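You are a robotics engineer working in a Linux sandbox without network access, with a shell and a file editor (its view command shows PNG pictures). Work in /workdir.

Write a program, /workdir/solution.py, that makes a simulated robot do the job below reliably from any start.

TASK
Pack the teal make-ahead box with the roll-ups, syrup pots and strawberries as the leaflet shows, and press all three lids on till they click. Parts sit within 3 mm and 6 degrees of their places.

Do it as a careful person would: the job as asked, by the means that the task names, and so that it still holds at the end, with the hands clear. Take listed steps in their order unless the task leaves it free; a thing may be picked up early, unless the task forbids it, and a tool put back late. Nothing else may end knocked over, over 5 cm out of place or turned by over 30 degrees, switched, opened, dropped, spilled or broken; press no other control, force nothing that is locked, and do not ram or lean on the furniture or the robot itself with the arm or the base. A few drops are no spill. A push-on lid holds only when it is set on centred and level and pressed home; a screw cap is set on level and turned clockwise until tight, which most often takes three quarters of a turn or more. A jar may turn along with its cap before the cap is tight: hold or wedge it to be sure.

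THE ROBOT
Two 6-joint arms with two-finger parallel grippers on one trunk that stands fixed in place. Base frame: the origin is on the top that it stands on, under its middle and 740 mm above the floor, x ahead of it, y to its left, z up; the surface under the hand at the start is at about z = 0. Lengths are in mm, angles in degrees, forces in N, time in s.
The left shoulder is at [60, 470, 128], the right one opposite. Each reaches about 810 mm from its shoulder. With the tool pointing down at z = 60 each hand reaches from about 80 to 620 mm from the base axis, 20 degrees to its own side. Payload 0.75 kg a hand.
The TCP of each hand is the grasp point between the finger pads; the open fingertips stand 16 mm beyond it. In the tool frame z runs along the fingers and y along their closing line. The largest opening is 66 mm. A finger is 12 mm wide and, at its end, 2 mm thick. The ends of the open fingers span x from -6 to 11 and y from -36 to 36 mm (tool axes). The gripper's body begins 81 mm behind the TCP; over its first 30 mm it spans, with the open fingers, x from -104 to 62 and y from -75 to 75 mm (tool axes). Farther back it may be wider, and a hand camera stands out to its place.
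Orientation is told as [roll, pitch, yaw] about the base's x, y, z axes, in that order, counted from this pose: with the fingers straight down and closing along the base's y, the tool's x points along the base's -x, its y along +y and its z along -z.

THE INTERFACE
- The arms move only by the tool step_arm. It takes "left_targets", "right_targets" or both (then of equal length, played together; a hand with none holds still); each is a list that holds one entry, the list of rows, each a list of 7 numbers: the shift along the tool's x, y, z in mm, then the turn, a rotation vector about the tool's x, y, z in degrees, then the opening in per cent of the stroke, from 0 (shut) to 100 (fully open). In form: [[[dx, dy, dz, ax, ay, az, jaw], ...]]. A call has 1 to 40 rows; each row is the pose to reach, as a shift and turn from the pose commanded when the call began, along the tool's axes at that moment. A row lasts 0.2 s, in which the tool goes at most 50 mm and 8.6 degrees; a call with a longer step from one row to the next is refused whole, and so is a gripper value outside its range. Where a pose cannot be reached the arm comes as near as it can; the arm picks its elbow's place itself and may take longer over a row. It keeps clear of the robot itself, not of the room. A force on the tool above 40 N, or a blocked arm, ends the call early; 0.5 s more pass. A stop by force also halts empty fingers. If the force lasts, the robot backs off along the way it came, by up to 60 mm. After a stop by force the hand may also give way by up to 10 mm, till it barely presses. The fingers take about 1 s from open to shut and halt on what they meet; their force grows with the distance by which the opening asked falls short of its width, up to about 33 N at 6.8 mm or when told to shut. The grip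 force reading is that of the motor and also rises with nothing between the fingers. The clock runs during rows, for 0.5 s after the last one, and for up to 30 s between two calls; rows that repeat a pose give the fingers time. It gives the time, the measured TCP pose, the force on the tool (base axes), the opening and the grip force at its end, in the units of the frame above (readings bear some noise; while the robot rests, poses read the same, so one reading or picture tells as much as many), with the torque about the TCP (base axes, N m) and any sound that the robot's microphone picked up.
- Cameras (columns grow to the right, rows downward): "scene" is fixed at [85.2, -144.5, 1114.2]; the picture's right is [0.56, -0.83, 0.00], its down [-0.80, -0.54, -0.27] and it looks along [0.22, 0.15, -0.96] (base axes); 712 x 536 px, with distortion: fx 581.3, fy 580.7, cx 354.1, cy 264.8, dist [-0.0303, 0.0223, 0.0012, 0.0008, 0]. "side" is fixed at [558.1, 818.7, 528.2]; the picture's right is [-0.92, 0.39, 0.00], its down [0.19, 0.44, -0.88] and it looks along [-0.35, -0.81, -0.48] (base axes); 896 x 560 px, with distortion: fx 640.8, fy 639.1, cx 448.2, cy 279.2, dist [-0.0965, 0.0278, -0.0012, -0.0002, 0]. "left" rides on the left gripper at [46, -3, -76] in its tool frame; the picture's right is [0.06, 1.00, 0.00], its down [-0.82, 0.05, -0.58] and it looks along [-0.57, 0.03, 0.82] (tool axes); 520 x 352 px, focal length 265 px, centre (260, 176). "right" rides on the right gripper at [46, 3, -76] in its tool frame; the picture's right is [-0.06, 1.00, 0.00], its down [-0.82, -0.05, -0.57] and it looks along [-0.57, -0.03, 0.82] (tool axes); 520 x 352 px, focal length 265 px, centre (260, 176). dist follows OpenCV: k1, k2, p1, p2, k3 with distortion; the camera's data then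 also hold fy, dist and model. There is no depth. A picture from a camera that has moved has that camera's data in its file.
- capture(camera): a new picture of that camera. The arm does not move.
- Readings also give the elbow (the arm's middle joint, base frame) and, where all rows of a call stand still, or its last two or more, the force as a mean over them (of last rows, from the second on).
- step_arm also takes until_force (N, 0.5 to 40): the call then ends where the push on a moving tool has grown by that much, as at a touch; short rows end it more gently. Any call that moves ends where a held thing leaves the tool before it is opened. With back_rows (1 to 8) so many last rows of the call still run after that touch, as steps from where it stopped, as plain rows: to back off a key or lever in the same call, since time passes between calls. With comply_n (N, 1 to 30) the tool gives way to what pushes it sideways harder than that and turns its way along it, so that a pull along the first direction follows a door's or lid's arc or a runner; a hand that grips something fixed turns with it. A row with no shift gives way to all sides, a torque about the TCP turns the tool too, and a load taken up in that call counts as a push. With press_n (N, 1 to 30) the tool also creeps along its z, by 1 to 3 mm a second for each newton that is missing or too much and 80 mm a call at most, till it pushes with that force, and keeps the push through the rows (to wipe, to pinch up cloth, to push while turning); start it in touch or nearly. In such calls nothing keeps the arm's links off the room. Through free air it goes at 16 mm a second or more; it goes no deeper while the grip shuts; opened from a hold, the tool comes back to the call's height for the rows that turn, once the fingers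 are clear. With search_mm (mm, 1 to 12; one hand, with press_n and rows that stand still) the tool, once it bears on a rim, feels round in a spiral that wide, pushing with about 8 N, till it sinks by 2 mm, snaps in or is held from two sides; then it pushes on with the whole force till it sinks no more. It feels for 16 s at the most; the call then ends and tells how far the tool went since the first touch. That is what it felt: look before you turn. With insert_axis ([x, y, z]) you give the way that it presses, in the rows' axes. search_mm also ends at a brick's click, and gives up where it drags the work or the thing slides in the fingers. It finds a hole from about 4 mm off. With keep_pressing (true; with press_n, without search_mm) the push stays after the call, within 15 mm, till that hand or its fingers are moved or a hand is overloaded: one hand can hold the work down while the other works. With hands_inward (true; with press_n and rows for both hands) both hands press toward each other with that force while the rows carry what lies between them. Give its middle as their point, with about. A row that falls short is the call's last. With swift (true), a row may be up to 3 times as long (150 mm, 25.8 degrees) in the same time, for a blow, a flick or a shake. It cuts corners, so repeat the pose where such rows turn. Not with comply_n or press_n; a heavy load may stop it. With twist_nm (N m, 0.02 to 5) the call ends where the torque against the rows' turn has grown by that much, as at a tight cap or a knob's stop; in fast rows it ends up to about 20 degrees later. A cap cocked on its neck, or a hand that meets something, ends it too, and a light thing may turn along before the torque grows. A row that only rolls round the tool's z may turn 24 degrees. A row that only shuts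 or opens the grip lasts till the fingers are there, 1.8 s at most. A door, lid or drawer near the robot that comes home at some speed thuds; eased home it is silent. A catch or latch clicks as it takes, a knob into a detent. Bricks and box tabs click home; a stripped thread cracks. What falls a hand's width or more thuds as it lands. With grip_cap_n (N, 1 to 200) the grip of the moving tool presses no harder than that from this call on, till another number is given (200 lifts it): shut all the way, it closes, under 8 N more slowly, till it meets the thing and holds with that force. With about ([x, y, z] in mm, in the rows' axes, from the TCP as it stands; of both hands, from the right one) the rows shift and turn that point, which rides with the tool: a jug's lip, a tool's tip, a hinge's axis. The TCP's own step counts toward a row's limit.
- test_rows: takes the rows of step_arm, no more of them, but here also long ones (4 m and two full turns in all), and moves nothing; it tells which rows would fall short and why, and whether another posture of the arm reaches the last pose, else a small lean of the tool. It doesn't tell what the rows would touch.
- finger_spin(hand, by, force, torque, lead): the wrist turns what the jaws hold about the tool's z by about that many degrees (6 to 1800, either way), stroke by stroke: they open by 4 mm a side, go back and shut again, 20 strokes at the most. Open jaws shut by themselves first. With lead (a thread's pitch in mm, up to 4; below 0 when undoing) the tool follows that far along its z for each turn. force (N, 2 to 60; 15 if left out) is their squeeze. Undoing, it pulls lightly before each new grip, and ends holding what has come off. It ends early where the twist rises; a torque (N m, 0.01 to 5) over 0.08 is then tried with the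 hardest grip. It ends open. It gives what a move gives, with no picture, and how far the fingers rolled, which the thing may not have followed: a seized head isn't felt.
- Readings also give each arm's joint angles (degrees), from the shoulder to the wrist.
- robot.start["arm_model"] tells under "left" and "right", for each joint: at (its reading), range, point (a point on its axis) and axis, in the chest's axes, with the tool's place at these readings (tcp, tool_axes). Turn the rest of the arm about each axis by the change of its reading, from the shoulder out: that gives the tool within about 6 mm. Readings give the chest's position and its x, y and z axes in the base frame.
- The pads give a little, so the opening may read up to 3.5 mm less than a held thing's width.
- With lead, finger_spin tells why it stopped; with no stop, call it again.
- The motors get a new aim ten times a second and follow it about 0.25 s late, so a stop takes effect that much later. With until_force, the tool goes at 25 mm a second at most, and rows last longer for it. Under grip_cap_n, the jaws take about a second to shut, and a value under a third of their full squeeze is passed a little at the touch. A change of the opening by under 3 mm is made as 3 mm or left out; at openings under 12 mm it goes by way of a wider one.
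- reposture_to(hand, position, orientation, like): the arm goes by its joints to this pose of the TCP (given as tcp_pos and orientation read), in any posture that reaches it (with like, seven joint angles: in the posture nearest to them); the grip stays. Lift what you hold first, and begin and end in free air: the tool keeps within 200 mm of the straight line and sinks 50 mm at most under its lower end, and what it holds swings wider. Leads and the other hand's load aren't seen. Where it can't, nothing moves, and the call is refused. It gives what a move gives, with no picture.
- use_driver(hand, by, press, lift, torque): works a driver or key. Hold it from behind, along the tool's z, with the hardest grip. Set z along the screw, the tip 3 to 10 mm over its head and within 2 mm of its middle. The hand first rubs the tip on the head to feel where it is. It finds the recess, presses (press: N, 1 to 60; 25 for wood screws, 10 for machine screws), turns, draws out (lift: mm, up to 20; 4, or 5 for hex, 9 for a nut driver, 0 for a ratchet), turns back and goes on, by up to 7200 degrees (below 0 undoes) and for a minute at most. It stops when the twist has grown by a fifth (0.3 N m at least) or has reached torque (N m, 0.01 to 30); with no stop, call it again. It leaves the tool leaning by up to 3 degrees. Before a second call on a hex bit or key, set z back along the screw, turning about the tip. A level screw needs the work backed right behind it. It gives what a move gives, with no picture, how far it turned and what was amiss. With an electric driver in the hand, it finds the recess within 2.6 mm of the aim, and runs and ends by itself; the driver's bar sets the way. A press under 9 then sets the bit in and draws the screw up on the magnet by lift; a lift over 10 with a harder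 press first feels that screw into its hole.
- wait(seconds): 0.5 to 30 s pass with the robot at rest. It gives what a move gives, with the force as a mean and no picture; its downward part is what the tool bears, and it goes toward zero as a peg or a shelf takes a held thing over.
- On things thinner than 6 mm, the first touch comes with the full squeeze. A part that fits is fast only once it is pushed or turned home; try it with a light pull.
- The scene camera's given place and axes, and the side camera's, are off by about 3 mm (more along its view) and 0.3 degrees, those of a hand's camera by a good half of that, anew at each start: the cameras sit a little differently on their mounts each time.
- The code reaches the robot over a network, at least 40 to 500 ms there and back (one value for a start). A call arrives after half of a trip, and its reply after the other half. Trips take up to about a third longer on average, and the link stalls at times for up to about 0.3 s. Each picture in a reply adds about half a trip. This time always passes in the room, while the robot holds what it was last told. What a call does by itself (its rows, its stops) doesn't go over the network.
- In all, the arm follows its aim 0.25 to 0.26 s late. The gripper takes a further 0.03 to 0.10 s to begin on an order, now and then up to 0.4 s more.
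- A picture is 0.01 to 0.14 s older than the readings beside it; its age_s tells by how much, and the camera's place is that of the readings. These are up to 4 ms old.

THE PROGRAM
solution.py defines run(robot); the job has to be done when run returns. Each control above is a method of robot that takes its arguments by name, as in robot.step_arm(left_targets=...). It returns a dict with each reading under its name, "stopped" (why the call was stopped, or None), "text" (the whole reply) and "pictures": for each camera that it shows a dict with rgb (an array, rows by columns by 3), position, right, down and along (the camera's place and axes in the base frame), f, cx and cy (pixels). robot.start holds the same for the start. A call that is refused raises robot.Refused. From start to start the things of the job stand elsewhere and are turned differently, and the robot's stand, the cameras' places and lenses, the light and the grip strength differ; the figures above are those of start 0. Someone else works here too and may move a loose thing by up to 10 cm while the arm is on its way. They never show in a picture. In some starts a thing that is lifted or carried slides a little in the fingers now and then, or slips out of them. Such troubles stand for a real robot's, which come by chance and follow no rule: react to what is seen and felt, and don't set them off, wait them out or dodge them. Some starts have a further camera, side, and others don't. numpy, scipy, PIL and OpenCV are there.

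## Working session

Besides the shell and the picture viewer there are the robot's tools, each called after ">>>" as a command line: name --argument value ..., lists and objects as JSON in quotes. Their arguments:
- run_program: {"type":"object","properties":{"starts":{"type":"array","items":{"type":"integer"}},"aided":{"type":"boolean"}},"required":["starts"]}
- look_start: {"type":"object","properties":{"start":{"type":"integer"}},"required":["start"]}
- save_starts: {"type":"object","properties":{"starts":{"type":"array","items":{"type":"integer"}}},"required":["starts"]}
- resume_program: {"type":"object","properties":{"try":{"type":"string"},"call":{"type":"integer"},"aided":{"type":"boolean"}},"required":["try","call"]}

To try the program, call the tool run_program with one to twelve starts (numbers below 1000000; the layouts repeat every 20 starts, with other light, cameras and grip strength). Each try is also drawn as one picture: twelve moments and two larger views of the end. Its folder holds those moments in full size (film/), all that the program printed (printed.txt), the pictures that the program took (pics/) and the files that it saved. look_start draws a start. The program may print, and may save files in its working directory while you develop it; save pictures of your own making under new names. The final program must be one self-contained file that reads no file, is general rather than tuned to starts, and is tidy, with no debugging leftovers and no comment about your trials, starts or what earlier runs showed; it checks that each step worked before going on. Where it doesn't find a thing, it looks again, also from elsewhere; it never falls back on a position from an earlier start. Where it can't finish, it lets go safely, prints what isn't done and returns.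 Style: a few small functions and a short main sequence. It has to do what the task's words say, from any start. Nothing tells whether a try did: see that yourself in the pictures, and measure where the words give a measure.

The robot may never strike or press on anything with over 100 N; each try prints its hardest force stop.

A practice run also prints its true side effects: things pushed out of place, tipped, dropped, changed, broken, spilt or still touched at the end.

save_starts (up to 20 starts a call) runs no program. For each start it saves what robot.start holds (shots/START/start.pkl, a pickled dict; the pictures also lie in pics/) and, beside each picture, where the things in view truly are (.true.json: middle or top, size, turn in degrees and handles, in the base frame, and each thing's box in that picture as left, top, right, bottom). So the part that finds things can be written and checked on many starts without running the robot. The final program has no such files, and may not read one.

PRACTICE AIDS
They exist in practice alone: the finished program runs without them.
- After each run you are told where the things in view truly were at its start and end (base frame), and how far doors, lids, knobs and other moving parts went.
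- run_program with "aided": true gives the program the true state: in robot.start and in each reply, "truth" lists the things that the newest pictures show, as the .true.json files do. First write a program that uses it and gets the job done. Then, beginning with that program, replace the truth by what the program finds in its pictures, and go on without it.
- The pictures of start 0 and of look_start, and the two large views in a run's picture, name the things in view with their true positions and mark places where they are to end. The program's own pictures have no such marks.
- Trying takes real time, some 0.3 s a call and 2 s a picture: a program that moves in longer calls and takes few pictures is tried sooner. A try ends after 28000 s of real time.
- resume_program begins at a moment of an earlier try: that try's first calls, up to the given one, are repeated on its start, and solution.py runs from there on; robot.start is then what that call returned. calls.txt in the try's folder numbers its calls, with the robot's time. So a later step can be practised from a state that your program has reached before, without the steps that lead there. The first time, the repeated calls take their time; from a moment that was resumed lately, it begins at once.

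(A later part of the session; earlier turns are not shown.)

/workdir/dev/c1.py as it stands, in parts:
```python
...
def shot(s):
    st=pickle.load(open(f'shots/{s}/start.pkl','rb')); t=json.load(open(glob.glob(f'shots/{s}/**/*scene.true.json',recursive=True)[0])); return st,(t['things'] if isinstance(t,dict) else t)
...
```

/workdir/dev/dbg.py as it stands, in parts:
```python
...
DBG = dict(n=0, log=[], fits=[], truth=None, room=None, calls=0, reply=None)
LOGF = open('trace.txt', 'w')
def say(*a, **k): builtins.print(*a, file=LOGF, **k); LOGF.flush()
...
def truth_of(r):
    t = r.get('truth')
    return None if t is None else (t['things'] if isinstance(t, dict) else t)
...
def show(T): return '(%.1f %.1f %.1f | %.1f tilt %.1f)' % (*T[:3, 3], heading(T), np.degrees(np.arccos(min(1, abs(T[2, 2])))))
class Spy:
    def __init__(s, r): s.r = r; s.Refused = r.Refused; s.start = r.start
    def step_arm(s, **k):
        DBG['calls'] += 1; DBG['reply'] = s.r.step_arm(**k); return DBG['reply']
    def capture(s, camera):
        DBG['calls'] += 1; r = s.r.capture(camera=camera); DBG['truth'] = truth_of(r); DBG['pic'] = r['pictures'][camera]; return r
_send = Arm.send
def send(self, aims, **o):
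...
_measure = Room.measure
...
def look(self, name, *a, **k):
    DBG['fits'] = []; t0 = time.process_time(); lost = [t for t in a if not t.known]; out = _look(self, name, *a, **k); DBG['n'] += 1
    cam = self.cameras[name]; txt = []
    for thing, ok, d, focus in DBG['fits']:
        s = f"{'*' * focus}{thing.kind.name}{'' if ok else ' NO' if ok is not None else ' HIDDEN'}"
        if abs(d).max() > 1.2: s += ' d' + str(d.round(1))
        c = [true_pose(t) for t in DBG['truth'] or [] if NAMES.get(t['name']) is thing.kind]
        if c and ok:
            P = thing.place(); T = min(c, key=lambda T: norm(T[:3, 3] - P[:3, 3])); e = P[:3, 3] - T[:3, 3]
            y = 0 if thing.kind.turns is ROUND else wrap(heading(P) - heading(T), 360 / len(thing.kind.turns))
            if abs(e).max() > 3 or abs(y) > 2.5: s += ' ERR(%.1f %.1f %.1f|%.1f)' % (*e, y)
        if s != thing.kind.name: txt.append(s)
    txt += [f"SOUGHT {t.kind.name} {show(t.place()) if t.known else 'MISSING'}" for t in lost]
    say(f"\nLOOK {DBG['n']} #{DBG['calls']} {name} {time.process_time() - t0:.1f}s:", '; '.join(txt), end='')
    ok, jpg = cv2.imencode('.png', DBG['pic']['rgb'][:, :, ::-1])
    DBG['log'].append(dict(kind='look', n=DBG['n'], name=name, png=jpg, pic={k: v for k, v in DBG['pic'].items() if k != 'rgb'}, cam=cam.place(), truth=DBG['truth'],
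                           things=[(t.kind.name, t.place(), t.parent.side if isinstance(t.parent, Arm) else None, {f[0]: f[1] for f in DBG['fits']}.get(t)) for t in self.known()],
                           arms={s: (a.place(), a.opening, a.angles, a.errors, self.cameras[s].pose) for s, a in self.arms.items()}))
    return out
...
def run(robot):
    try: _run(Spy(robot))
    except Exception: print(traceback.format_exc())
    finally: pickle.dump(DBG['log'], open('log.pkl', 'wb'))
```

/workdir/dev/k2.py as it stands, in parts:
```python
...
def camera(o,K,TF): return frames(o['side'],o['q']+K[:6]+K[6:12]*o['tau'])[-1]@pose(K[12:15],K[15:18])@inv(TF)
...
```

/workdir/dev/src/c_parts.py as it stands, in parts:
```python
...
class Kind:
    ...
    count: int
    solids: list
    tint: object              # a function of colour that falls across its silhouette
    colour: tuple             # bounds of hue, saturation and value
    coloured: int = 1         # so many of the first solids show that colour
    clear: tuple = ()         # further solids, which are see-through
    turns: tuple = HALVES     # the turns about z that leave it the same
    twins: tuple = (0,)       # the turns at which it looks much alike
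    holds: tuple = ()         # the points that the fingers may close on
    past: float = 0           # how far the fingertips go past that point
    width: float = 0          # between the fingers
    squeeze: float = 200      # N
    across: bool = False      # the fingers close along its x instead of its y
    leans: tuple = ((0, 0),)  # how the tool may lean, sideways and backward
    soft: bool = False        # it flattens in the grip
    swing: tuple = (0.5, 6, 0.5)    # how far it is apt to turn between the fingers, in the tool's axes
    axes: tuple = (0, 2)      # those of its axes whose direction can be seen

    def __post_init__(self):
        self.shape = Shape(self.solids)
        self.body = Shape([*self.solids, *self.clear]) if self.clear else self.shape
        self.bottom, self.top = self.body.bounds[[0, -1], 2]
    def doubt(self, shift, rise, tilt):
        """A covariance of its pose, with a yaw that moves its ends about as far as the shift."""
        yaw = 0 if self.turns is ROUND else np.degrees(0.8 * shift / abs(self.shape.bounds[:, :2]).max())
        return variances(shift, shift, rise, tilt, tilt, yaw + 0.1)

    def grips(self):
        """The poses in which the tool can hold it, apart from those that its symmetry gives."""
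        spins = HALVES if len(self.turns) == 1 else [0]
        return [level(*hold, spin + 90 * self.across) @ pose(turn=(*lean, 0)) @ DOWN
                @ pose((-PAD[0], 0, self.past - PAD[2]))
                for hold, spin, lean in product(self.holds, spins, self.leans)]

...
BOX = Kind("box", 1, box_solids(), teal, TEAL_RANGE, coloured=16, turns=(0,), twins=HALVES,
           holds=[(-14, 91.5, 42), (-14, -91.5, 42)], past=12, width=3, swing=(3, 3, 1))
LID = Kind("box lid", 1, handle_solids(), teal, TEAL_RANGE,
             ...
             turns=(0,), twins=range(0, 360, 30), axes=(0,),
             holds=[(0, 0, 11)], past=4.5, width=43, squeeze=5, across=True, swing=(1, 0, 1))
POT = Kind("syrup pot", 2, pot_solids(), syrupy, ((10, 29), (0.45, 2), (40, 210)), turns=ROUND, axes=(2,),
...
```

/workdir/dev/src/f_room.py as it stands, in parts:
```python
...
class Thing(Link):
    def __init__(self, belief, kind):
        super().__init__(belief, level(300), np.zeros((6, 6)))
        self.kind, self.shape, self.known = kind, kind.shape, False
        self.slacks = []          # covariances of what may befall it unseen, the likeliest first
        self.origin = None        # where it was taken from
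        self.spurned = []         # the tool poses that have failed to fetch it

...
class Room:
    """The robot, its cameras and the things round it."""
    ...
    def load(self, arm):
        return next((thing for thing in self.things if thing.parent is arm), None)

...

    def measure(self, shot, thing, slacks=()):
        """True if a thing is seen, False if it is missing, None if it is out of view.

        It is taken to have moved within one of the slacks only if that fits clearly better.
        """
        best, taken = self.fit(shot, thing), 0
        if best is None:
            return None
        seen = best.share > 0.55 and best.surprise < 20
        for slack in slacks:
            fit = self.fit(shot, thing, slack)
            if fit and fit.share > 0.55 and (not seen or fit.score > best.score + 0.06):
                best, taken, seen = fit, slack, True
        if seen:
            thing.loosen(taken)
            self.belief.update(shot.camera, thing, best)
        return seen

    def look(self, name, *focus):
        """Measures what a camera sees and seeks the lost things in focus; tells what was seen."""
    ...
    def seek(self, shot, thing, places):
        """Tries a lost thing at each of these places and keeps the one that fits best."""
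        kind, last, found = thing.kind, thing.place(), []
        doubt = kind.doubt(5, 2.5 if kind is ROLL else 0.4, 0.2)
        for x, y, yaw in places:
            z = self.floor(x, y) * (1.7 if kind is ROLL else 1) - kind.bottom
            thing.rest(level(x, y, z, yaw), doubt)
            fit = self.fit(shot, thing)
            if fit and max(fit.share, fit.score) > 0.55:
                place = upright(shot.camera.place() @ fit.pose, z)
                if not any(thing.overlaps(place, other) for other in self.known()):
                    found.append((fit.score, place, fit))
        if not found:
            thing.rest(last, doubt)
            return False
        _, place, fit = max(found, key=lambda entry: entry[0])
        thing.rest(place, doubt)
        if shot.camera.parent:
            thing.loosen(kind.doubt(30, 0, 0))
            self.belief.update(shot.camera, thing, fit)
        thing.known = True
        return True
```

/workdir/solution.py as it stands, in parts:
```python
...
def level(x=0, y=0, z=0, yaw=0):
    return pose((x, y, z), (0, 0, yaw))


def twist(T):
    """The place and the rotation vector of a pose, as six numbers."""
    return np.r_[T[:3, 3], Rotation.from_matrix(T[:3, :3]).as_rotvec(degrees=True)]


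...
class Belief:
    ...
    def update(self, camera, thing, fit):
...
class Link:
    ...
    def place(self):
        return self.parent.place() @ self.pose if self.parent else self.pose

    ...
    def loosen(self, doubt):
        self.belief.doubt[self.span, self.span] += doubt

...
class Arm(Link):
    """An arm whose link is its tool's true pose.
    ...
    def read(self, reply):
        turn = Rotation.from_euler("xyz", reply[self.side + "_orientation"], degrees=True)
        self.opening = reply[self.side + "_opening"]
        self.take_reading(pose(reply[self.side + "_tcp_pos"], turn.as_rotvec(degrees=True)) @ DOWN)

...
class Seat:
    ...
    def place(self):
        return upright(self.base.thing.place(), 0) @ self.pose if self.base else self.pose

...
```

>>> run_program --starts '[40]' --aided true

```text
start 40: the program ran to its end; ended at 116 s after 60 calls; force stops 0; side effects: none; picture: runs/015_start40/film.png
truly, at the start (base frame, mm): make-ahead box middle [344.0, -11.0, 28.0], turned -83.0 degrees; long divider middle [283.0, -260.0, 27.0], turned -90.0 degrees; short divider middle [243.0, -225.0, 27.0], turned -90.0 degrees; roll-up rack middle [395.0, 359.0, 24.0], turned 87.0 degrees; french toast roll-up middle [484.0, 225.0, 22.0], turned -90.0 degrees; french toast roll-up middle [428.0, 225.0, 22.0], turned -90.0 degrees; french toast roll-up middle [372.0, 225.0, 22.0], turned -90.0 degrees; french toast roll-up middle [316.0, 225.0, 22.0], turned -90.0 degrees; syrup pot middle [260.0, 410.0, 21.0], turned -90.0 degrees; garnish strawberry middle [253.0, 260.0, 21.0], turned -90.0 degrees; syrup pot middle [260.0, 335.0, 21.0], turned -90.0 degrees; garnish strawberry middle [253.0, 185.0, 21.0],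 turned -90.0 degrees; syrup pot lid middle [132.0, -285.0, 5.0], turned 85.0 degrees; syrup pot lid middle [264.0, -447.0, 9.0], turned -79.0 degrees; make-ahead box lid middle [415.0, -315.0, 18.0], turned -90.0 degrees; roll-up tray middle [365.0, 295.0, 9.0], turned -90.0 degrees
truly, at the end (base frame, mm): make-ahead box middle [344.0, -11.0, 28.0], turned -83.0 degrees; long divider middle [283.0, -260.0, 27.0], turned -90.0 degrees; short divider middle [243.0, -225.0, 27.0], turned -90.0 degrees; roll-up rack middle [395.0, 359.0, 24.0], turned 87.0 degrees; french toast roll-up middle [484.0, 225.0, 22.0], turned -90.0 degrees; french toast roll-up middle [428.0, 225.0, 22.0], turned -90.0 degrees; french toast roll-up middle [372.0, 225.0, 22.0], turned -90.0 degrees; french toast roll-up middle [316.0, 225.0, 22.0], turned -90.0 degrees; syrup pot middle [260.0, 410.0, 21.0], turned -90.0 degrees; garnish strawberry middle [253.0, 260.0, 21.0], turned -90.0 degrees; syrup pot middle [260.0, 335.0, 21.0], turned -90.0 degrees; garnish strawberry middle [253.0, 185.0, 21.0], turned -90.0 degrees; syrup pot lid middle [132.0, -285.0, 5.0], turned 85.0 degrees; syrup pot lid middle [264.0, -447.0, 9.0], turned -79.0 degrees; make-ahead box lid middle [415.0, -315.0, 18.0], turned -90.0 degrees; box lid tray middle [365.0, -315.0, 8.0], turned -90.0 degrees
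Setback: the fingers do not get round the box
Setback: the left hand falls short
Setback: the fingers do not get round the box
Setback: the left hand falls short
Setback: the left hand falls short
Setback: the left hand falls short
Setback: the left hand falls short
Setback: the left hand falls short
Setback: the left hand falls short
Setback: the left hand falls short
Stopped: the box could not be put in place
Not done: box, long divider, short divider, rack, roll-up, roll-up, roll-up, roll-up, syrup pot, syrup pot, pot lid, pot lid, strawberry, strawberry, box lid
```

```bash
cd /workdir; cut -c1-260 runs/015_start40/trace.txt | head -90
```

```text
  #1 t=3 l (249.6 489.3 249.9 | 130.1 tilt 0.6) o66.1 F[1.0, -0.2, 1.3] g0.1    miss [-0.4 -0.7 -0.1]
  #3 t=7 r (249.1 -492.0 247.8 | -129.9 tilt 1.0) o66.1 F[0.8, 0.2, -1.2] g0.2    miss [-0.9 -2.  -2.2]
LOOK 1 #5 scene 10.3s: SOUGHT tray (364.2 301.7 0.0 | 90.1 tilt 0.0); SOUGHT tray (365.9 -308.5 0.0 | 90.0 tilt 0.0); SOUGHT box (345.2 -5.0 0.0 | -83.1 tilt 0.0); SOUGHT box lid (416.2 -307.9 4.3 | 89.9 tilt 0.0); SOUGHT rack (394.4 365.7 4.3 | 87.2 tilt 0.0)
  #6 t=21 l (284.8 102.7 224.3 | 120.9 tilt 11.6) o66.1 F[-2.5, 2.9, -2.6] g0.0    miss [ 0.4  0.6 -3.1]
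LOOK 2 #7 left 0.4s: *box d[-1.6  0.9 -0.  -0.  -0.  -0.6] ERR(1.1 5.4 -0.0|-0.5); box lid d[ 2.1  0.7 -0.  -0.  -0.   0.4] ERR(0.4 8.6 -0.2|0.5); roll-up d[ 1.3 -2.1  1.4  0.   0.   0.9] ERR(3.8 9.6 -0.5|1.2)
  #8 t=24 l (368.7 119.2 188.3 | 80.9 tilt 19.2) o66.1 F[-2.9, 2.2, -0.9] g0.1    miss [ 0.7 -0.  -0.4]
LOOK 3 #9 left 0.4s: *box d[ 4.2  2.4 -0.1  0.  -0.1 -0.1] ERR(3.6 2.1 -0.1|-0.8); box lid ERR(1.3 6.2 -0.2|0.0); pot lid d[ 1.3 -2.   0.   0.  -0.   0. ] ERR(2.0 5.5 0.2|0.0); pot lid d[ 0.6  2.7 -0.1  0.  -0.  -0. ] ERR(1.9 10.1 0.4|0.0); long divider d[-1.2
  #10 t=28 l (225.2 38.3 188.8 | 160.7 tilt 19.2) o66.1 F[-0.9, 3.1, -1.2] g0.1    miss [-1.7 -0.7  0.1]
LOOK 4 #11 left 0.3s: *box d[ 1.3  0.8  0.  -0.   0.  -0.2] ERR(3.4 2.0 -0.4|-0.9); roll-up d[-4.2 -2.9  3.1 -0.   0.  -1.2] ERR(3.7 4.5 0.9|-0.5); roll-up d[-0.7 -4.   1.9  0.  -0.  -0.9] ERR(5.5 8.2 -0.1|-0.5); roll-up d[-3.7 -2.2  2.5  0.  -0.  -0.2] ERR(4.
  #12 t=32 l (256.7 357.1 204.2 | 149.5 tilt 6.6) o66.1 F[1.5, -1.1, 1.4] g0.0    miss [ 0.6  0.1 -3.2]
LOOK 5 #13 left 0.3s: box ERR(3.0 3.2 -0.4|-0.7); rack d[-3.6 -6.4  0.  -0.  -0.   0. ] ERR(4.7 4.0 0.2|0.4); roll-up d[-0.8  1.3  1.4  0.  -0.  -0.8] ERR(3.4 5.7 0.6|1.1); roll-up ERR(2.9 4.9 1.3|-0.5); roll-up d[-3.5  1.7  1.5  0.  -0.   0.2] ERR(2.8 5.6 1.0
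  #14 t=35 l (250.9 491.1 248.3 | 130.0 tilt 0.6) o66.1 F[-0.5, -1.0, -2.0] g0.1    miss [ 0.9  1.1 -1.7]
  #15 t=38 r (286.2 -112.3 227.8 | -121.8 tilt 11.9) o66.1 F[-2.0, -2.6, -1.3] g0.1    miss [ 1.1  0.5 -0.1]
LOOK 6 #16 right 0.5s: *box ERR(2.8 3.3 -0.3|-0.7); rack ERR(4.4 3.8 0.1|0.3); roll-up ERR(4.1 5.4 -0.2|0.8); roll-up ERR(2.7 4.8 1.2|-0.4); roll-up ERR(3.3 5.1 0.4|-0.1); roll-up ERR(3.0 5.0 0.9|0.2)
  #17 t=42 r (229.7 -49.2 189.4 | -161.7 tilt 19.2) o66.1 F[-1.1, -2.6, -1.6] g0.0    miss [0.8 0.2 0.2]
LOOK 7 #18 right 0.4s: *box d[ 2.5  0.9 -0.  -0.1  0.   0.1] ERR(3.9 1.5 -0.3|-0.6); box lid NO; roll-up NO; strawberry ERR(3.8 4.6 0.5|0.0); long divider ERR(3.3 6.9 0.3|0.1)
  #19 t=46 r (367.5 -130.7 188.8 | -82.0 tilt 19.2) o66.1 F[-3.0, -2.2, -1.3] g0.1    miss [-0.1  0.5 -0.5]
LOOK 8 #20 right 0.5s: *box d[-3.4 -2.3  0.1  0.1 -0.1  0.3] ERR(2.9 5.0 -0.2|-0.5); rack ERR(4.6 4.2 0.2|0.4); roll-up ERR(4.4 5.9 -0.2|0.9); roll-up ERR(3.5 5.1 0.9|-0.2); roll-up ERR(3.7 5.4 0.6|-0.0); roll-up ERR(3.6 5.3 1.0|0.2); strawberry ERR(3.5 4.7 0.
  #21 t=50 r (257.5 -366.0 207.5 | -151.5 tilt 7.0) o66.1 F[1.8, 0.7, 0.6] g0.0    miss [ 0.7 -0.4 -0.7]
LOOK 9 #22 right 0.2s: box ERR(2.9 4.4 -0.1|-0.5); box lid d[-5.6 -2.3 -0.1  0.   0.   0. ] ERR(5.0 1.3 -0.3|0.2); pot lid d[ 0.8 -7.9 -0.  -0.  -0.  -0. ] ERR(5.6 0.6 0.4|0.0); long divider ERR(4.5 7.2 0.3|0.3); short divider ERR(4.7 1.3 0.5|0.1)
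  #23 t=52 r (250.4 -489.6 249.0 | -130.1 tilt 0.7) o66.1 F[-1.6, 0.4, -1.5] g0.1    miss [ 0.4  0.4 -1. ]
-- fill box
-- approach box left
  #24 t=57 r (267.7 -190.2 208.9 | -69.8 tilt 31.3) o66.1 F[-1.4, -2.5, -0.7] g0.0    miss [-0.8 -1.5 -2.9]
  #25 t=61 l (430.3 50.7 146.5 | 96.4 tilt 1.4) o66.1 F[1.8, -2.0, 0.1] g0.0    miss [ -2.3   1.2 -11. ]
  #26 t=62 l (431.4 49.4 153.9 | 96.4 tilt 0.2) o66.1 F[2.7, -3.0, -0.3] g0.0    miss [-1.2 -0.1 -3.5]
LOOK 10 #27 left 0.3s: *box d[4.7 1.6 0.  0.  0.  0.7] ERR(4.5 -0.7 -0.0|0.2); box lid ERR(5.7 1.2 -0.4|0.1)
  #28 t=64 l (432.6 18.8 103.3 | 96.8 tilt 1.9) o66.1 F[-1.8, 1.4, 1.5] g0.0    miss [-5.2  8.2 12.8]
LOOK 11 #29 left 0.2s: *box d[ 1.5  4.5  0.   0.   0.  -0.1] ERR(9.1 -1.6 -0.0|0.0); box lid NO
CHECK box False offset [159.06   0.53   7.01] tries 0 rel [ 17.6 158.1  -0.   -0.   -0.2   7. ]
-- take box left
  #30 t=66 l (432.6 18.2 92.9 | 96.9 tilt 1.2) o19.4 F[0.9, -1.5, -0.5] g0.1   
  #31 t=68 l (433.5 18.9 69.6 | 97.0 tilt 0.5) o19.4 F[0.7, -1.2, 0.0] g0.1    miss [-9.1  9.4 -7.9]
  #32 t=70 l (437.7 15.2 45.6 | 96.8 tilt 0.5) o19.4 F[-1.5, 1.2, 0.8] g0.1    miss [-4.9  5.8 -0.4]
PRINT Setback: the fingers do not get round the box

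-- recover
  #33 t=71 l (438.4 14.6 47.1 | 96.9 tilt 0.2) o19.4 F[-0.7, 1.1, 0.9] g0.0   ['left hand out of reach, approached as far as the arm can: row 1 (row 1: the arm is stretched; short by 12.0 mm and 0.0 degrees)']
-- approach box left
  #34 t=73 l (432.9 51.4 141.3 | 97.0 tilt 1.4) o65.8 F[2.2, -2.1, 0.4] g0.1    miss [ -5.4   7.2 -16.2]
  #35 t=74 l (431.9 50.4 144.8 | 97.0 tilt 1.0) o65.8 F[1.2, -1.4, 2.0] g0.2    miss [ -6.4   6.2 -12.7]
PRINT Setback: the left hand falls short

-- recover
-- approach box left
  #36 t=75 l (433.7 50.9 156.0 | 97.0 tilt 0.5) o65.8 F[-2.3, 1.3, 0.3] g0.0    miss [-4.6  6.7 -1.5]
  #37 t=76 l (434.2 49.8 161.7 | 96.9 tilt 1.4) o65.8 F[-0.5, 0.7, 0.5] g0.0    miss [-4.1  5.6  4.2]
LOOK 12 #38 left 0.2s: *box ERR(9.2 -1.6 -0.0|0.0); box lid NO
  #39 t=78 l (433.7 19.3 87.4 | 96.7 tilt 0.6) o65.8 F[0.0, -0.3, -1.2] g0.1    miss [-9.   9.7 -3.2]
LOOK 13 #40 left 0.2s: *box d[-7.4 -7.6 -0.  -0.   0.  -0.2] ERR(0.8 4.9 -0.1|-0.2); box lid NO
CHECK box False offset [150.22   0.5    6.85] tries 0 rel [ 11.1 149.8  -0.1  -0.   -0.2   6.8]
-- take box left
  #41 t=80 l (432.7 20.1 74.5 | 97.1 tilt 0.2) o18.8 F[3.1, -4.2, -0.7] g0.1   
  #42 t=81 l (432.1 17.7 77.8 | 96.9 tilt 0.1) o18.8 F[-2.3, 1.6, 0.3] g0.0    miss [-2.2  2.   0.4]
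  #43 t=83 l (434.4 14.8 55.7 | 96.8 tilt 0.7) o18.8 F[-3.9, 3.8, 0.0] g0.1    miss [ 0.1 -0.9  9.8]
PRINT Setback: the fingers do not get round the box

-- recover
  #44 t=84 l (435.7 12.9 75.3 | 96.8 tilt 1.6) o18.8 F[-0.2, 0.8, 0.8] g0.0   ['left hand out of reach, approached as far as the arm can: row 2 (row 2: the arm is stretched; short by 7.0 mm and 0.0 degrees)']
-- approach box left
  #45 t=92 l (418.5 39.3 129.9 | -83.3 tilt 2.5) o66.1 F[2.9, -3.2, 0.7] g0.0    miss [-15.1  17.6 -27.5]
  #46 t=93 l (421.3 37.5 150.9 | -82.8 tilt 0.4) o66.1 F[0.9, -2.0, -0.3] g0.1    miss [-12.3  15.9  -6.5]
PRINT Setback: the left hand falls short

-- recover
-- approach box left
  #47 t=94 l (419.8 38.4 137.1 | -83.1 tilt 1.5) o66.1 F[-1.3, 1.7, 0.9] g0.0    miss [-13.8  16.8 -20.4]
  #48 t=95 l (422.1 35.8 137.7 | -83.3 tilt 0.5) o66.1 F[1.4, -1.0, -0.7] g0.1    miss [-11.5  14.2 -19.8]
PRINT Setback: the left hand falls short

-- recover
-- approach box left
  #49 t=96 l (417.8 40.2 166.8 | -82.9 tilt 1.1) o66.1 F[0.8, -0.9, -1.4] g0.2    miss [-15.8  18.5   9.3]
  #50 t=97 l (421.8 34.8 151.7 | -83.3 tilt 1.2) o66.1 F[-2.1, 1.3, 0.4] g0.1    miss [-11.8  13.1  -5.8]
PRINT Setback: the left hand falls short

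-- recover
-- approach box left
  #51 t=98 l (419.4 37.0 139.4 | -83.3 tilt 1.1) o66.1 F[0.7, 0.9, -1.0] g0.1    miss [-14.2  15.4 -18. ]
  #52 t=99 l (416.8 40.5 171.8 | -83.3 tilt 1.4) o66.1 F[-0.9, 1.0, 0.9] g0.1    miss [-16.8  18.8  14.3]
PRINT Setback: the left hand falls short

-- recover
-- approach box left
  #53 t=100 l (420.9 37.6 132.1 | -83.1 tilt 1.7) o66.1 F[0.0, 0.1, 0.2] g0.1    miss [-12.7  15.9 -25.4]
  #54 t=101 l (421.1 37.5 124.5 | -83.1 tilt 2.4) o66.1 F[0.9, -1.0, -0.3] g0.2   ['left hand out of reach, approached as far as the arm can: row 1 (row 1: the arm is stretched; short by 6.0 mm and 1.0 degrees)'] miss [-12.5  15.8 -33. ]
PRINT Setback: the left hand falls short

-- recover
```

```bash
cd /workdir; python3 dev/lv.py 015 2-9,10 3 1.2; grep "LOOK [2-9] " runs/015_start40/trace.txt | cut -c1-900
```

```text
LOOK 2 #7 left 0.4s: *box d[-1.6  0.9 -0.  -0.  -0.  -0.6] ERR(1.1 5.4 -0.0|-0.5); box lid d[ 2.1  0.7 -0.  -0.  -0.   0.4] ERR(0.4 8.6 -0.2|0.5); roll-up d[ 1.3 -2.1  1.4  0.   0.   0.9] ERR(3.8 9.6 -0.5|1.2)
LOOK 3 #9 left 0.4s: *box d[ 4.2  2.4 -0.1  0.  -0.1 -0.1] ERR(3.6 2.1 -0.1|-0.8); box lid ERR(1.3 6.2 -0.2|0.0); pot lid d[ 1.3 -2.   0.   0.  -0.   0. ] ERR(2.0 5.5 0.2|0.0); pot lid d[ 0.6  2.7 -0.1  0.  -0.  -0. ] ERR(1.9 10.1 0.4|0.0); long divider d[-1.2 -1.1  0.  -0.  -0.  -0.2] ERR(1.9 6.1 0.3|-0.1); short divider d[-2.8 -1.8  0.   0.  -0.  -0.4] ERR(2.4 5.3 0.3|-0.3)
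LOOK 4 #11 left 0.3s: *box d[ 1.3  0.8  0.  -0.   0.  -0.2] ERR(3.4 2.0 -0.4|-0.9); roll-up d[-4.2 -2.9  3.1 -0.   0.  -1.2] ERR(3.7 4.5 0.9|-0.5); roll-up d[-0.7 -4.   1.9  0.  -0.  -0.9] ERR(5.5 8.2 -0.1|-0.5); roll-up d[-3.7 -2.2  2.5  0.  -0.  -0.2] ERR(4.6 4.8 0.6|0.2); long divider NO; short divider d[-3.9  0.2  0.1  0.  -0.   0.3]
LOOK 5 #13 left 0.3s: box ERR(3.0 3.2 -0.4|-0.7); rack d[-3.6 -6.4  0.  -0.  -0.   0. ] ERR(4.7 4.0 0.2|0.4); roll-up d[-0.8  1.3  1.4  0.  -0.  -0.8] ERR(3.4 5.7 0.6|1.1); roll-up ERR(2.9 4.9 1.3|-0.5); roll-up d[-3.5  1.7  1.5  0.  -0.   0.2] ERR(2.8 5.6 1.0|0.0); roll-up ERR(3.2 5.2 1.1|0.2); strawberry d[ 2.6  4.6  0.  -0.   0.   4.3] ERR(3.9 5.0 0.5|0.6); strawberry d[ 2.5  4.5 -0.   0.   0.   3.5] ERR(3.6 4.7 0.5|-1.5); syrup pot d[ 4.3 -4.1  0.1  0.   0.   0. ] ERR(4.5 3.6 -0.1|0.0); syrup pot d[ 4.3 -4.   0.   0.   0.   0. ] ERR(4.6 3.9 -0.2|0.0)
LOOK 6 #16 right 0.5s: *box ERR(2.8 3.3 -0.3|-0.7); rack ERR(4.4 3.8 0.1|0.3); roll-up ERR(4.1 5.4 -0.2|0.8); roll-up ERR(2.7 4.8 1.2|-0.4); roll-up ERR(3.3 5.1 0.4|-0.1); roll-up ERR(3.0 5.0 0.9|0.2)
LOOK 7 #18 right 0.4s: *box d[ 2.5  0.9 -0.  -0.1  0.   0.1] ERR(3.9 1.5 -0.3|-0.6); box lid NO; roll-up NO; strawberry ERR(3.8 4.6 0.5|0.0); long divider ERR(3.3 6.9 0.3|0.1)
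LOOK 8 #20 right 0.5s: *box d[-3.4 -2.3  0.1  0.1 -0.1  0.3] ERR(2.9 5.0 -0.2|-0.5); rack ERR(4.6 4.2 0.2|0.4); roll-up ERR(4.4 5.9 -0.2|0.9); roll-up ERR(3.5 5.1 0.9|-0.2); roll-up ERR(3.7 5.4 0.6|-0.0); roll-up ERR(3.6 5.3 1.0|0.2); strawberry ERR(3.5 4.7 0.5|-0.0); strawberry ERR(3.7 4.6 0.4|-1.4); syrup pot NO; syrup pot NO
LOOK 9 #22 right 0.2s: box ERR(2.9 4.4 -0.1|-0.5); box lid d[-5.6 -2.3 -0.1  0.   0.   0. ] ERR(5.0 1.3 -0.3|0.2); pot lid d[ 0.8 -7.9 -0.  -0.  -0.  -0. ] ERR(5.6 0.6 0.4|0.0); long divider ERR(4.5 7.2 0.3|0.3); short divider ERR(4.7 1.3 0.5|0.1)
```

View /workdir/w/s.png

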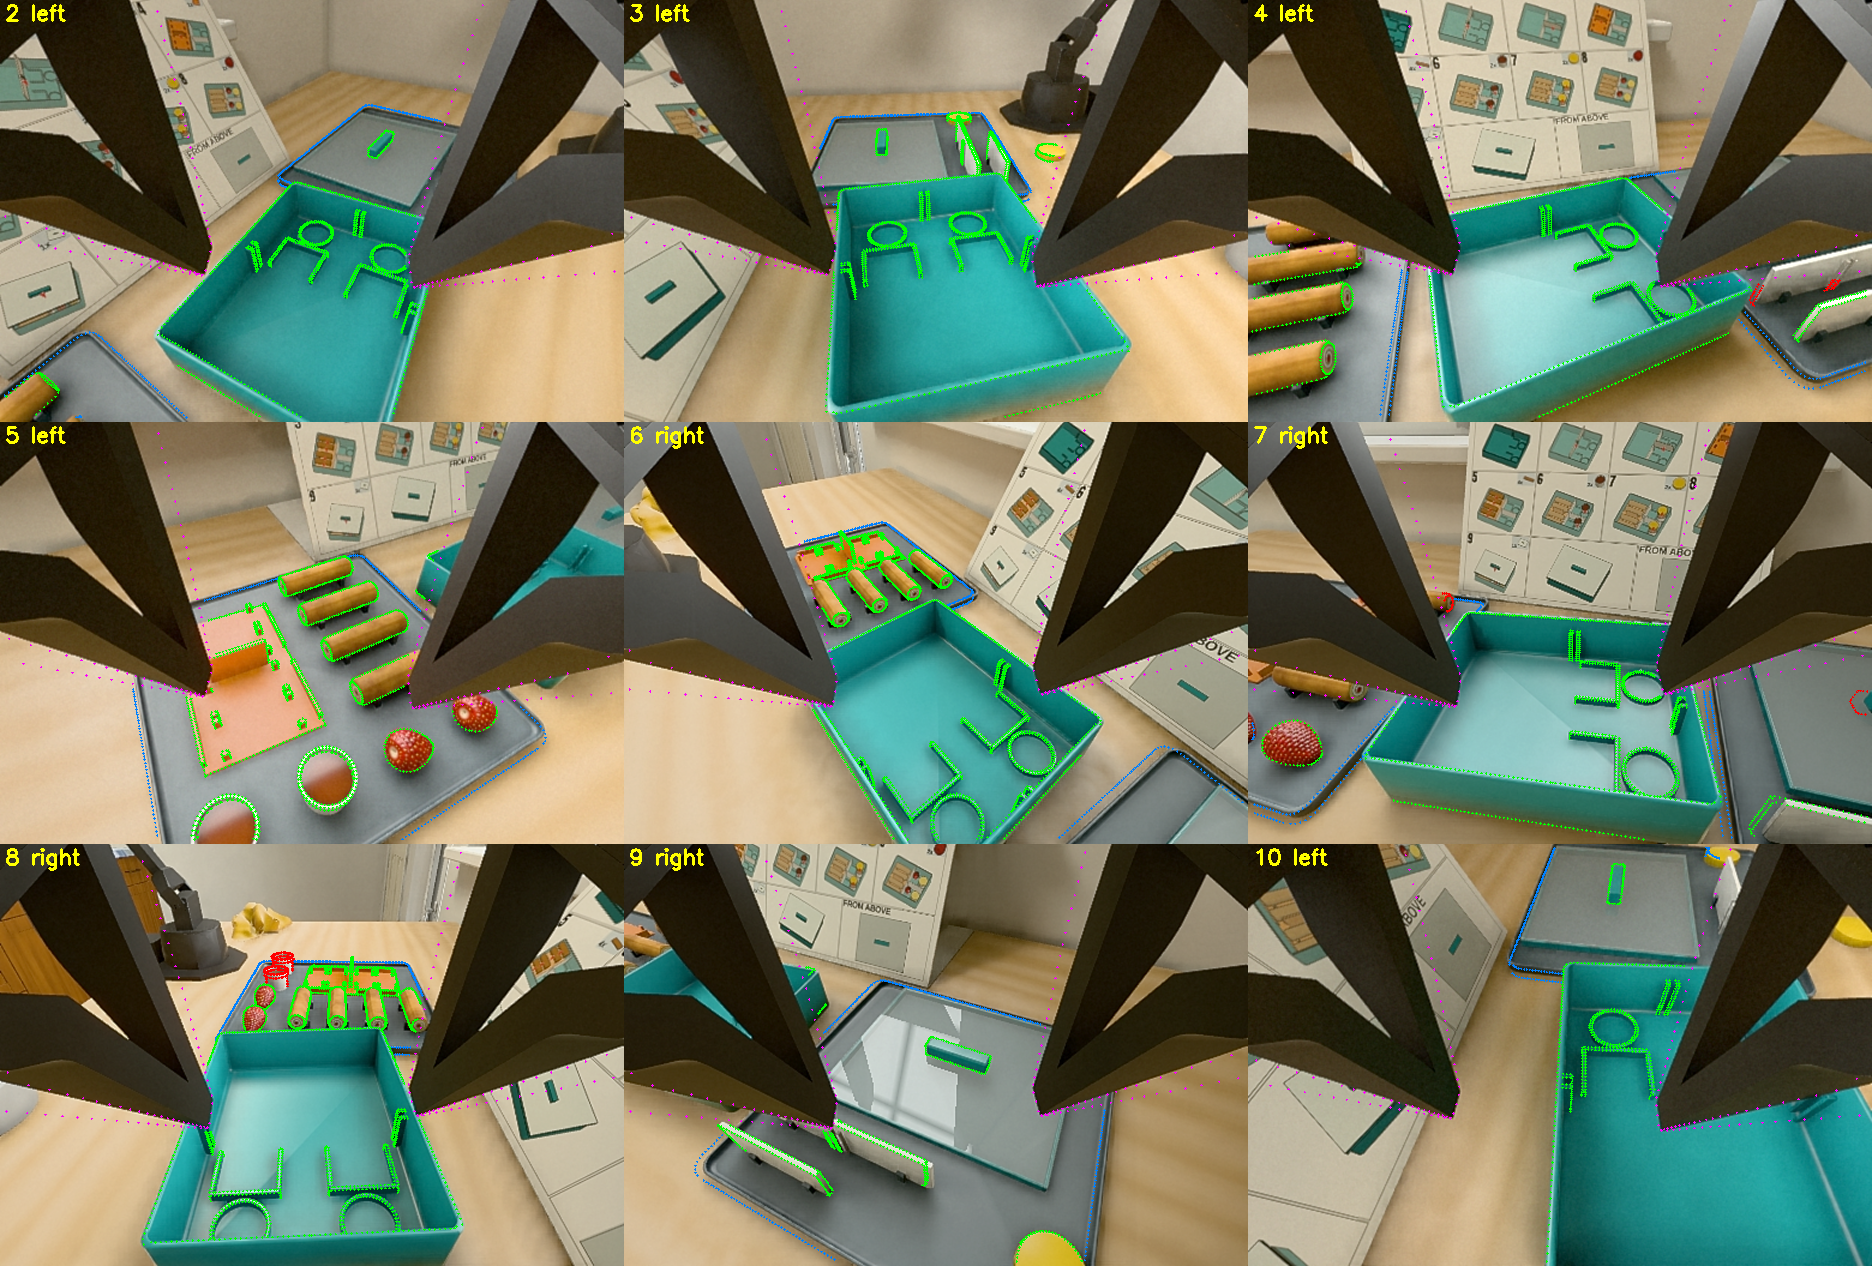

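```bash
cd /workdir; python3 - <<'E'
p='dev/src/c_parts.py'; s=open(p).read()
s=s.replace("""    holds: tuple = ()         # the points that the fingers may close on
""","""    holds: tuple = ()         # x, y, z where the fingers may close on it, and the yaw of their closing line from y
""")
s=s.replace("""    across: bool = False      # the fingers close along its x instead of its y
""","")
s=s.replace("level(*hold, spin + 90 * self.across) @","level(*hold) @ level(yaw=spin) @")
s=s.replace("holds=[(-14, 91.5, 42), (-14, -91.5, 42)]","holds=[(-113.3, 0, 42, 90), (-14, 91.5, 42), (-14, -91.5, 42)]")
s=s.replace("holds=[(0, 0, 11)], past=4.5, width=43, squeeze=5, across=True,","holds=[(0, 0, 11, 90)], past=4.5, width=43, squeeze=5,")
open(p,'w').write(s)
p='dev/dbg.py'; s=open(p).read()
old=s[s.index("class Spy:"):s.index("_send = Arm.send")]
new='''def packed(r):
    r = dict(r); r['pictures'] = {n: {**p, 'rgb': cv2.imencode('.png', p['rgb'][:, :, ::-1])[1]} for n, p in r.get('pictures', {}).items()}
    return r
class Spy:
    def __init__(s, r): s.r = r; s.Refused = r.Refused; s.start = r.start; DBG['log'].append(dict(kind='start', r=packed(r.start)))
    def step_arm(s, **k):
        DBG['calls'] += 1; DBG['reply'] = r = s.r.step_arm(**k); DBG['log'].append(dict(kind='step', k=k, r=packed(r))); return r
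    def capture(s, camera):
        DBG['calls'] += 1; r = s.r.capture(camera=camera); DBG['truth'] = truth_of(r); q = packed(r); DBG['pic'] = q['pictures'][camera]
        DBG['log'].append(dict(kind='capture', camera=camera, r=q)); return r
'''
s=s.replace(old,new)
s=s.replace("""    ok, jpg = cv2.imencode('.png', DBG['pic']['rgb'][:, :, ::-1])
""","""    jpg = DBG['pic']['rgb']
""")
s=s.replace("""def measure(self, shot, thing, slacks=()):
    before = thing.place(); ok = _measure(self, shot, thing, slacks)
    if ok is not None or slacks: DBG['fits'].append((thing, ok, twist(inv(before) @ thing.place()), bool(slacks)))
""","""_fit = Room.fit
def fit(self, *a):
    f = _fit(self, *a); DBG.setdefault('each', []).append(f); return f
Room.fit = fit
def measure(self, shot, thing, slacks=()):
    DBG['each'] = []; before = thing.place(); ok = _measure(self, shot, thing, slacks)
    each = ' '.join('-' if f is None else '%.2f/%.2f/%.0f' % (f.share, f.score, f.surprise) for f in DBG['each'])
    if ok is not None or slacks: DBG['fits'].append((thing, ok, twist(inv(before) @ thing.place()), each if slacks or not ok else ''))
""")
s=s.replace("""s = f"{'*' * focus}{thing.kind.name}{'' if ok else ' NO' if ok is not None else ' HIDDEN'}\"""","""s = f"{thing.kind.name}{'' if ok else ' NO' if ok is not None else ' HIDDEN'}" + (f' <{focus}>' if focus else '')""")
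s=s.replace("LOGF = open('trace.txt', 'w')","LOGF = open(os.environ.get('TRACE', 'trace.txt'), 'w')")
s=s.replace("    finally: pickle.dump(DBG['log'], open('log.pkl', 'wb'))","    finally: pickle.dump(DBG['log'], open(os.environ.get('LOG', 'log.pkl'), 'wb'))")
open(p,'w').write(s)
E
cat > dev/replay.py <<'E'
"""replay.py RUN [maxcall]: runs the current source against a logged try (commands are ignored)."""
import sys, os, glob, pickle
import numpy as np, cv2
os.environ.setdefault('TRACE','/workdir/w/trace.txt'); os.environ.setdefault('LOG','/workdir/w/log.pkl')
for f in sorted(glob.glob('/workdir/dev/src/*.py'))+['/workdir/dev/dbg.py']: exec(compile(open(f).read(), f, 'exec'))
def unpacked(r):
    r=dict(r); r['pictures']={n:{**p,'rgb':cv2.imdecode(p['rgb'],1)[:,:,::-1].copy()} for n,p in r['pictures'].items()}; return r
class End(BaseException): pass
class Replay:
    Refused=KeyError
    def __init__(s, run, last=10**9):
        log=pickle.load(open(glob.glob(f'/workdir/runs/{run}*/log.pkl')[0],'rb'))
        s.start=unpacked(log[0]['r']); s.calls=[l for l in log if l['kind'] in('step','capture')][:last]; s.k=0; s.last=s.start
    def step_arm(s, **k):
        if s.k>=len(s.calls): raise End
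        c=s.calls[s.k]
        if c['kind']=='step' and [a for a in k if 'targets' in a][0] in c['k']: s.last=unpacked(c['r']); s.k+=1
        return s.last
    def capture(s, camera):
        while s.k<len(s.calls) and s.calls[s.k]['kind']!='capture': s.last=unpacked(s.calls[s.k]['r']); s.k+=1
        if s.k>=len(s.calls) or s.calls[s.k]['camera']!=camera: raise End
        s.k+=1; return unpacked(s.calls[s.k-1]['r'])
if __name__=='__main__':
    try: run(Replay(sys.argv[1], int(sys.argv[2]) if len(sys.argv)>2 else 10**9))
    except End: pass
E
python3 - <<'E'
p='/workdir/dev/src/f_room.py'; s=open(p).read()
s=s.replace("""        self.origin = None  ""","""        self.rough = False        # only the scene camera has told its place
        self.origin = None  """)
s=s.replace("""        if seen:
            thing.loosen(taken)
            self.belief.update(shot.camera, thing, best)
        return seen
""","""        if seen:
            thing.loosen(taken + thing.rough * thing.kind.doubt(30, 0, 0))
            thing.rough = False
            self.belief.update(shot.camera, thing, best)
        return seen
""")
s=s.replace("""        if shot.camera.parent:
            thing.loosen(kind.doubt(30, 0, 0))
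            self.belief.update(shot.camera, thing, fit)
        thing.known = True
""","""        thing.known = thing.rough = True
        if shot.camera.parent:
            self.measure(shot, thing)
""")
open(p,'w').write(s)
E
cat dev/src/*.py dev/dbg.py > solution.py
```

```text
(no output)
```

>>> run_program --starts '[40]' --aided true

```text
start 40: the program ran to its end; ended at 462 s after 302 calls; force stops 0; side effects: none; picture: runs/016_start40/film.png
truly, at the start (base frame, mm): make-ahead box middle [344.0, -11.0, 28.0], turned -83.0 degrees; long divider middle [283.0, -260.0, 27.0], turned -90.0 degrees; short divider middle [243.0, -225.0, 27.0], turned -90.0 degrees; roll-up rack middle [395.0, 359.0, 24.0], turned 87.0 degrees; french toast roll-up middle [484.0, 225.0, 22.0], turned -90.0 degrees; french toast roll-up middle [428.0, 225.0, 22.0], turned -90.0 degrees; french toast roll-up middle [372.0, 225.0, 22.0], turned -90.0 degrees; french toast roll-up middle [316.0, 225.0, 22.0], turned -90.0 degrees; syrup pot middle [260.0, 410.0, 21.0], turned -90.0 degrees; garnish strawberry middle [253.0, 260.0, 21.0], turned -90.0 degrees; syrup pot middle [260.0, 335.0, 21.0], turned -90.0 degrees; garnish strawberry middle [253.0, 185.0, 21.0], turned -90.0 degrees; syrup pot lid middle [132.0, -285.0, 5.0], turned 85.0 degrees; syrup pot lid middle [264.0, -447.0, 9.0], turned -79.0 degrees; make-ahead box lid middle [415.0, -315.0, 18.0], turned -90.0 degrees; roll-up tray middle [365.0, 295.0, 9.0], turned -90.0 degrees
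truly, at the end (base frame, mm): make-ahead box middle [184.0, 3.0, 28.0], turned -90.0 degrees; long divider middle [184.0, -6.0, 27.0], turned 0.0 degrees; short divider middle [184.0, -58.0, 27.0], turned -89.0 degrees; roll-up rack middle [186.0, 55.0, 24.0], turned 90.0 degrees; french toast roll-up middle [484.0, 225.0, 22.0], turned -90.0 degrees; french toast roll-up middle [428.0, 225.0, 22.0], turned -90.0 degrees; french toast roll-up middle [372.0, 225.0, 22.0], turned -90.0 degrees; french toast roll-up middle [122.0, 56.0, 21.0], turned -90.0 degrees; syrup pot middle [260.0, 410.0, 21.0], turned -90.0 degrees; garnish strawberry middle [253.0, 260.0, 21.0], turned -90.0 degrees; syrup pot middle [260.0, 335.0, 21.0], turned -90.0 degrees; garnish strawberry middle [253.0, 185.0, 21.0], turned -90.0 degrees; syrup pot lid middle [132.0, -285.0, 5.0], turned 85.0 degrees; syrup pot lid middle [264.0, -447.0, 9.0], turned -79.0 degrees; make-ahead box lid middle [415.0, -315.0, 18.0], turned -90.0 degrees; box lid tray middle [365.0, -315.0, 8.0], turned -90.0 degrees
Setback: the roll-up is not where it was
Setback: the roll-up is not where it was
Setback: the roll-up is not where it was
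Setback: the roll-up is not where it was
Setback: the roll-up is not where it was
Setback: the roll-up is not where it was
Setback: the roll-up is not where it was
Setback: the roll-up is not where it was
Setback: the roll-up is not where it was
Stopped: the roll-up could not be put in place
Not done: roll-up, roll-up, roll-up, roll-up, syrup pot, syrup pot, pot lid, pot lid, strawberry, strawberry, box lid
```

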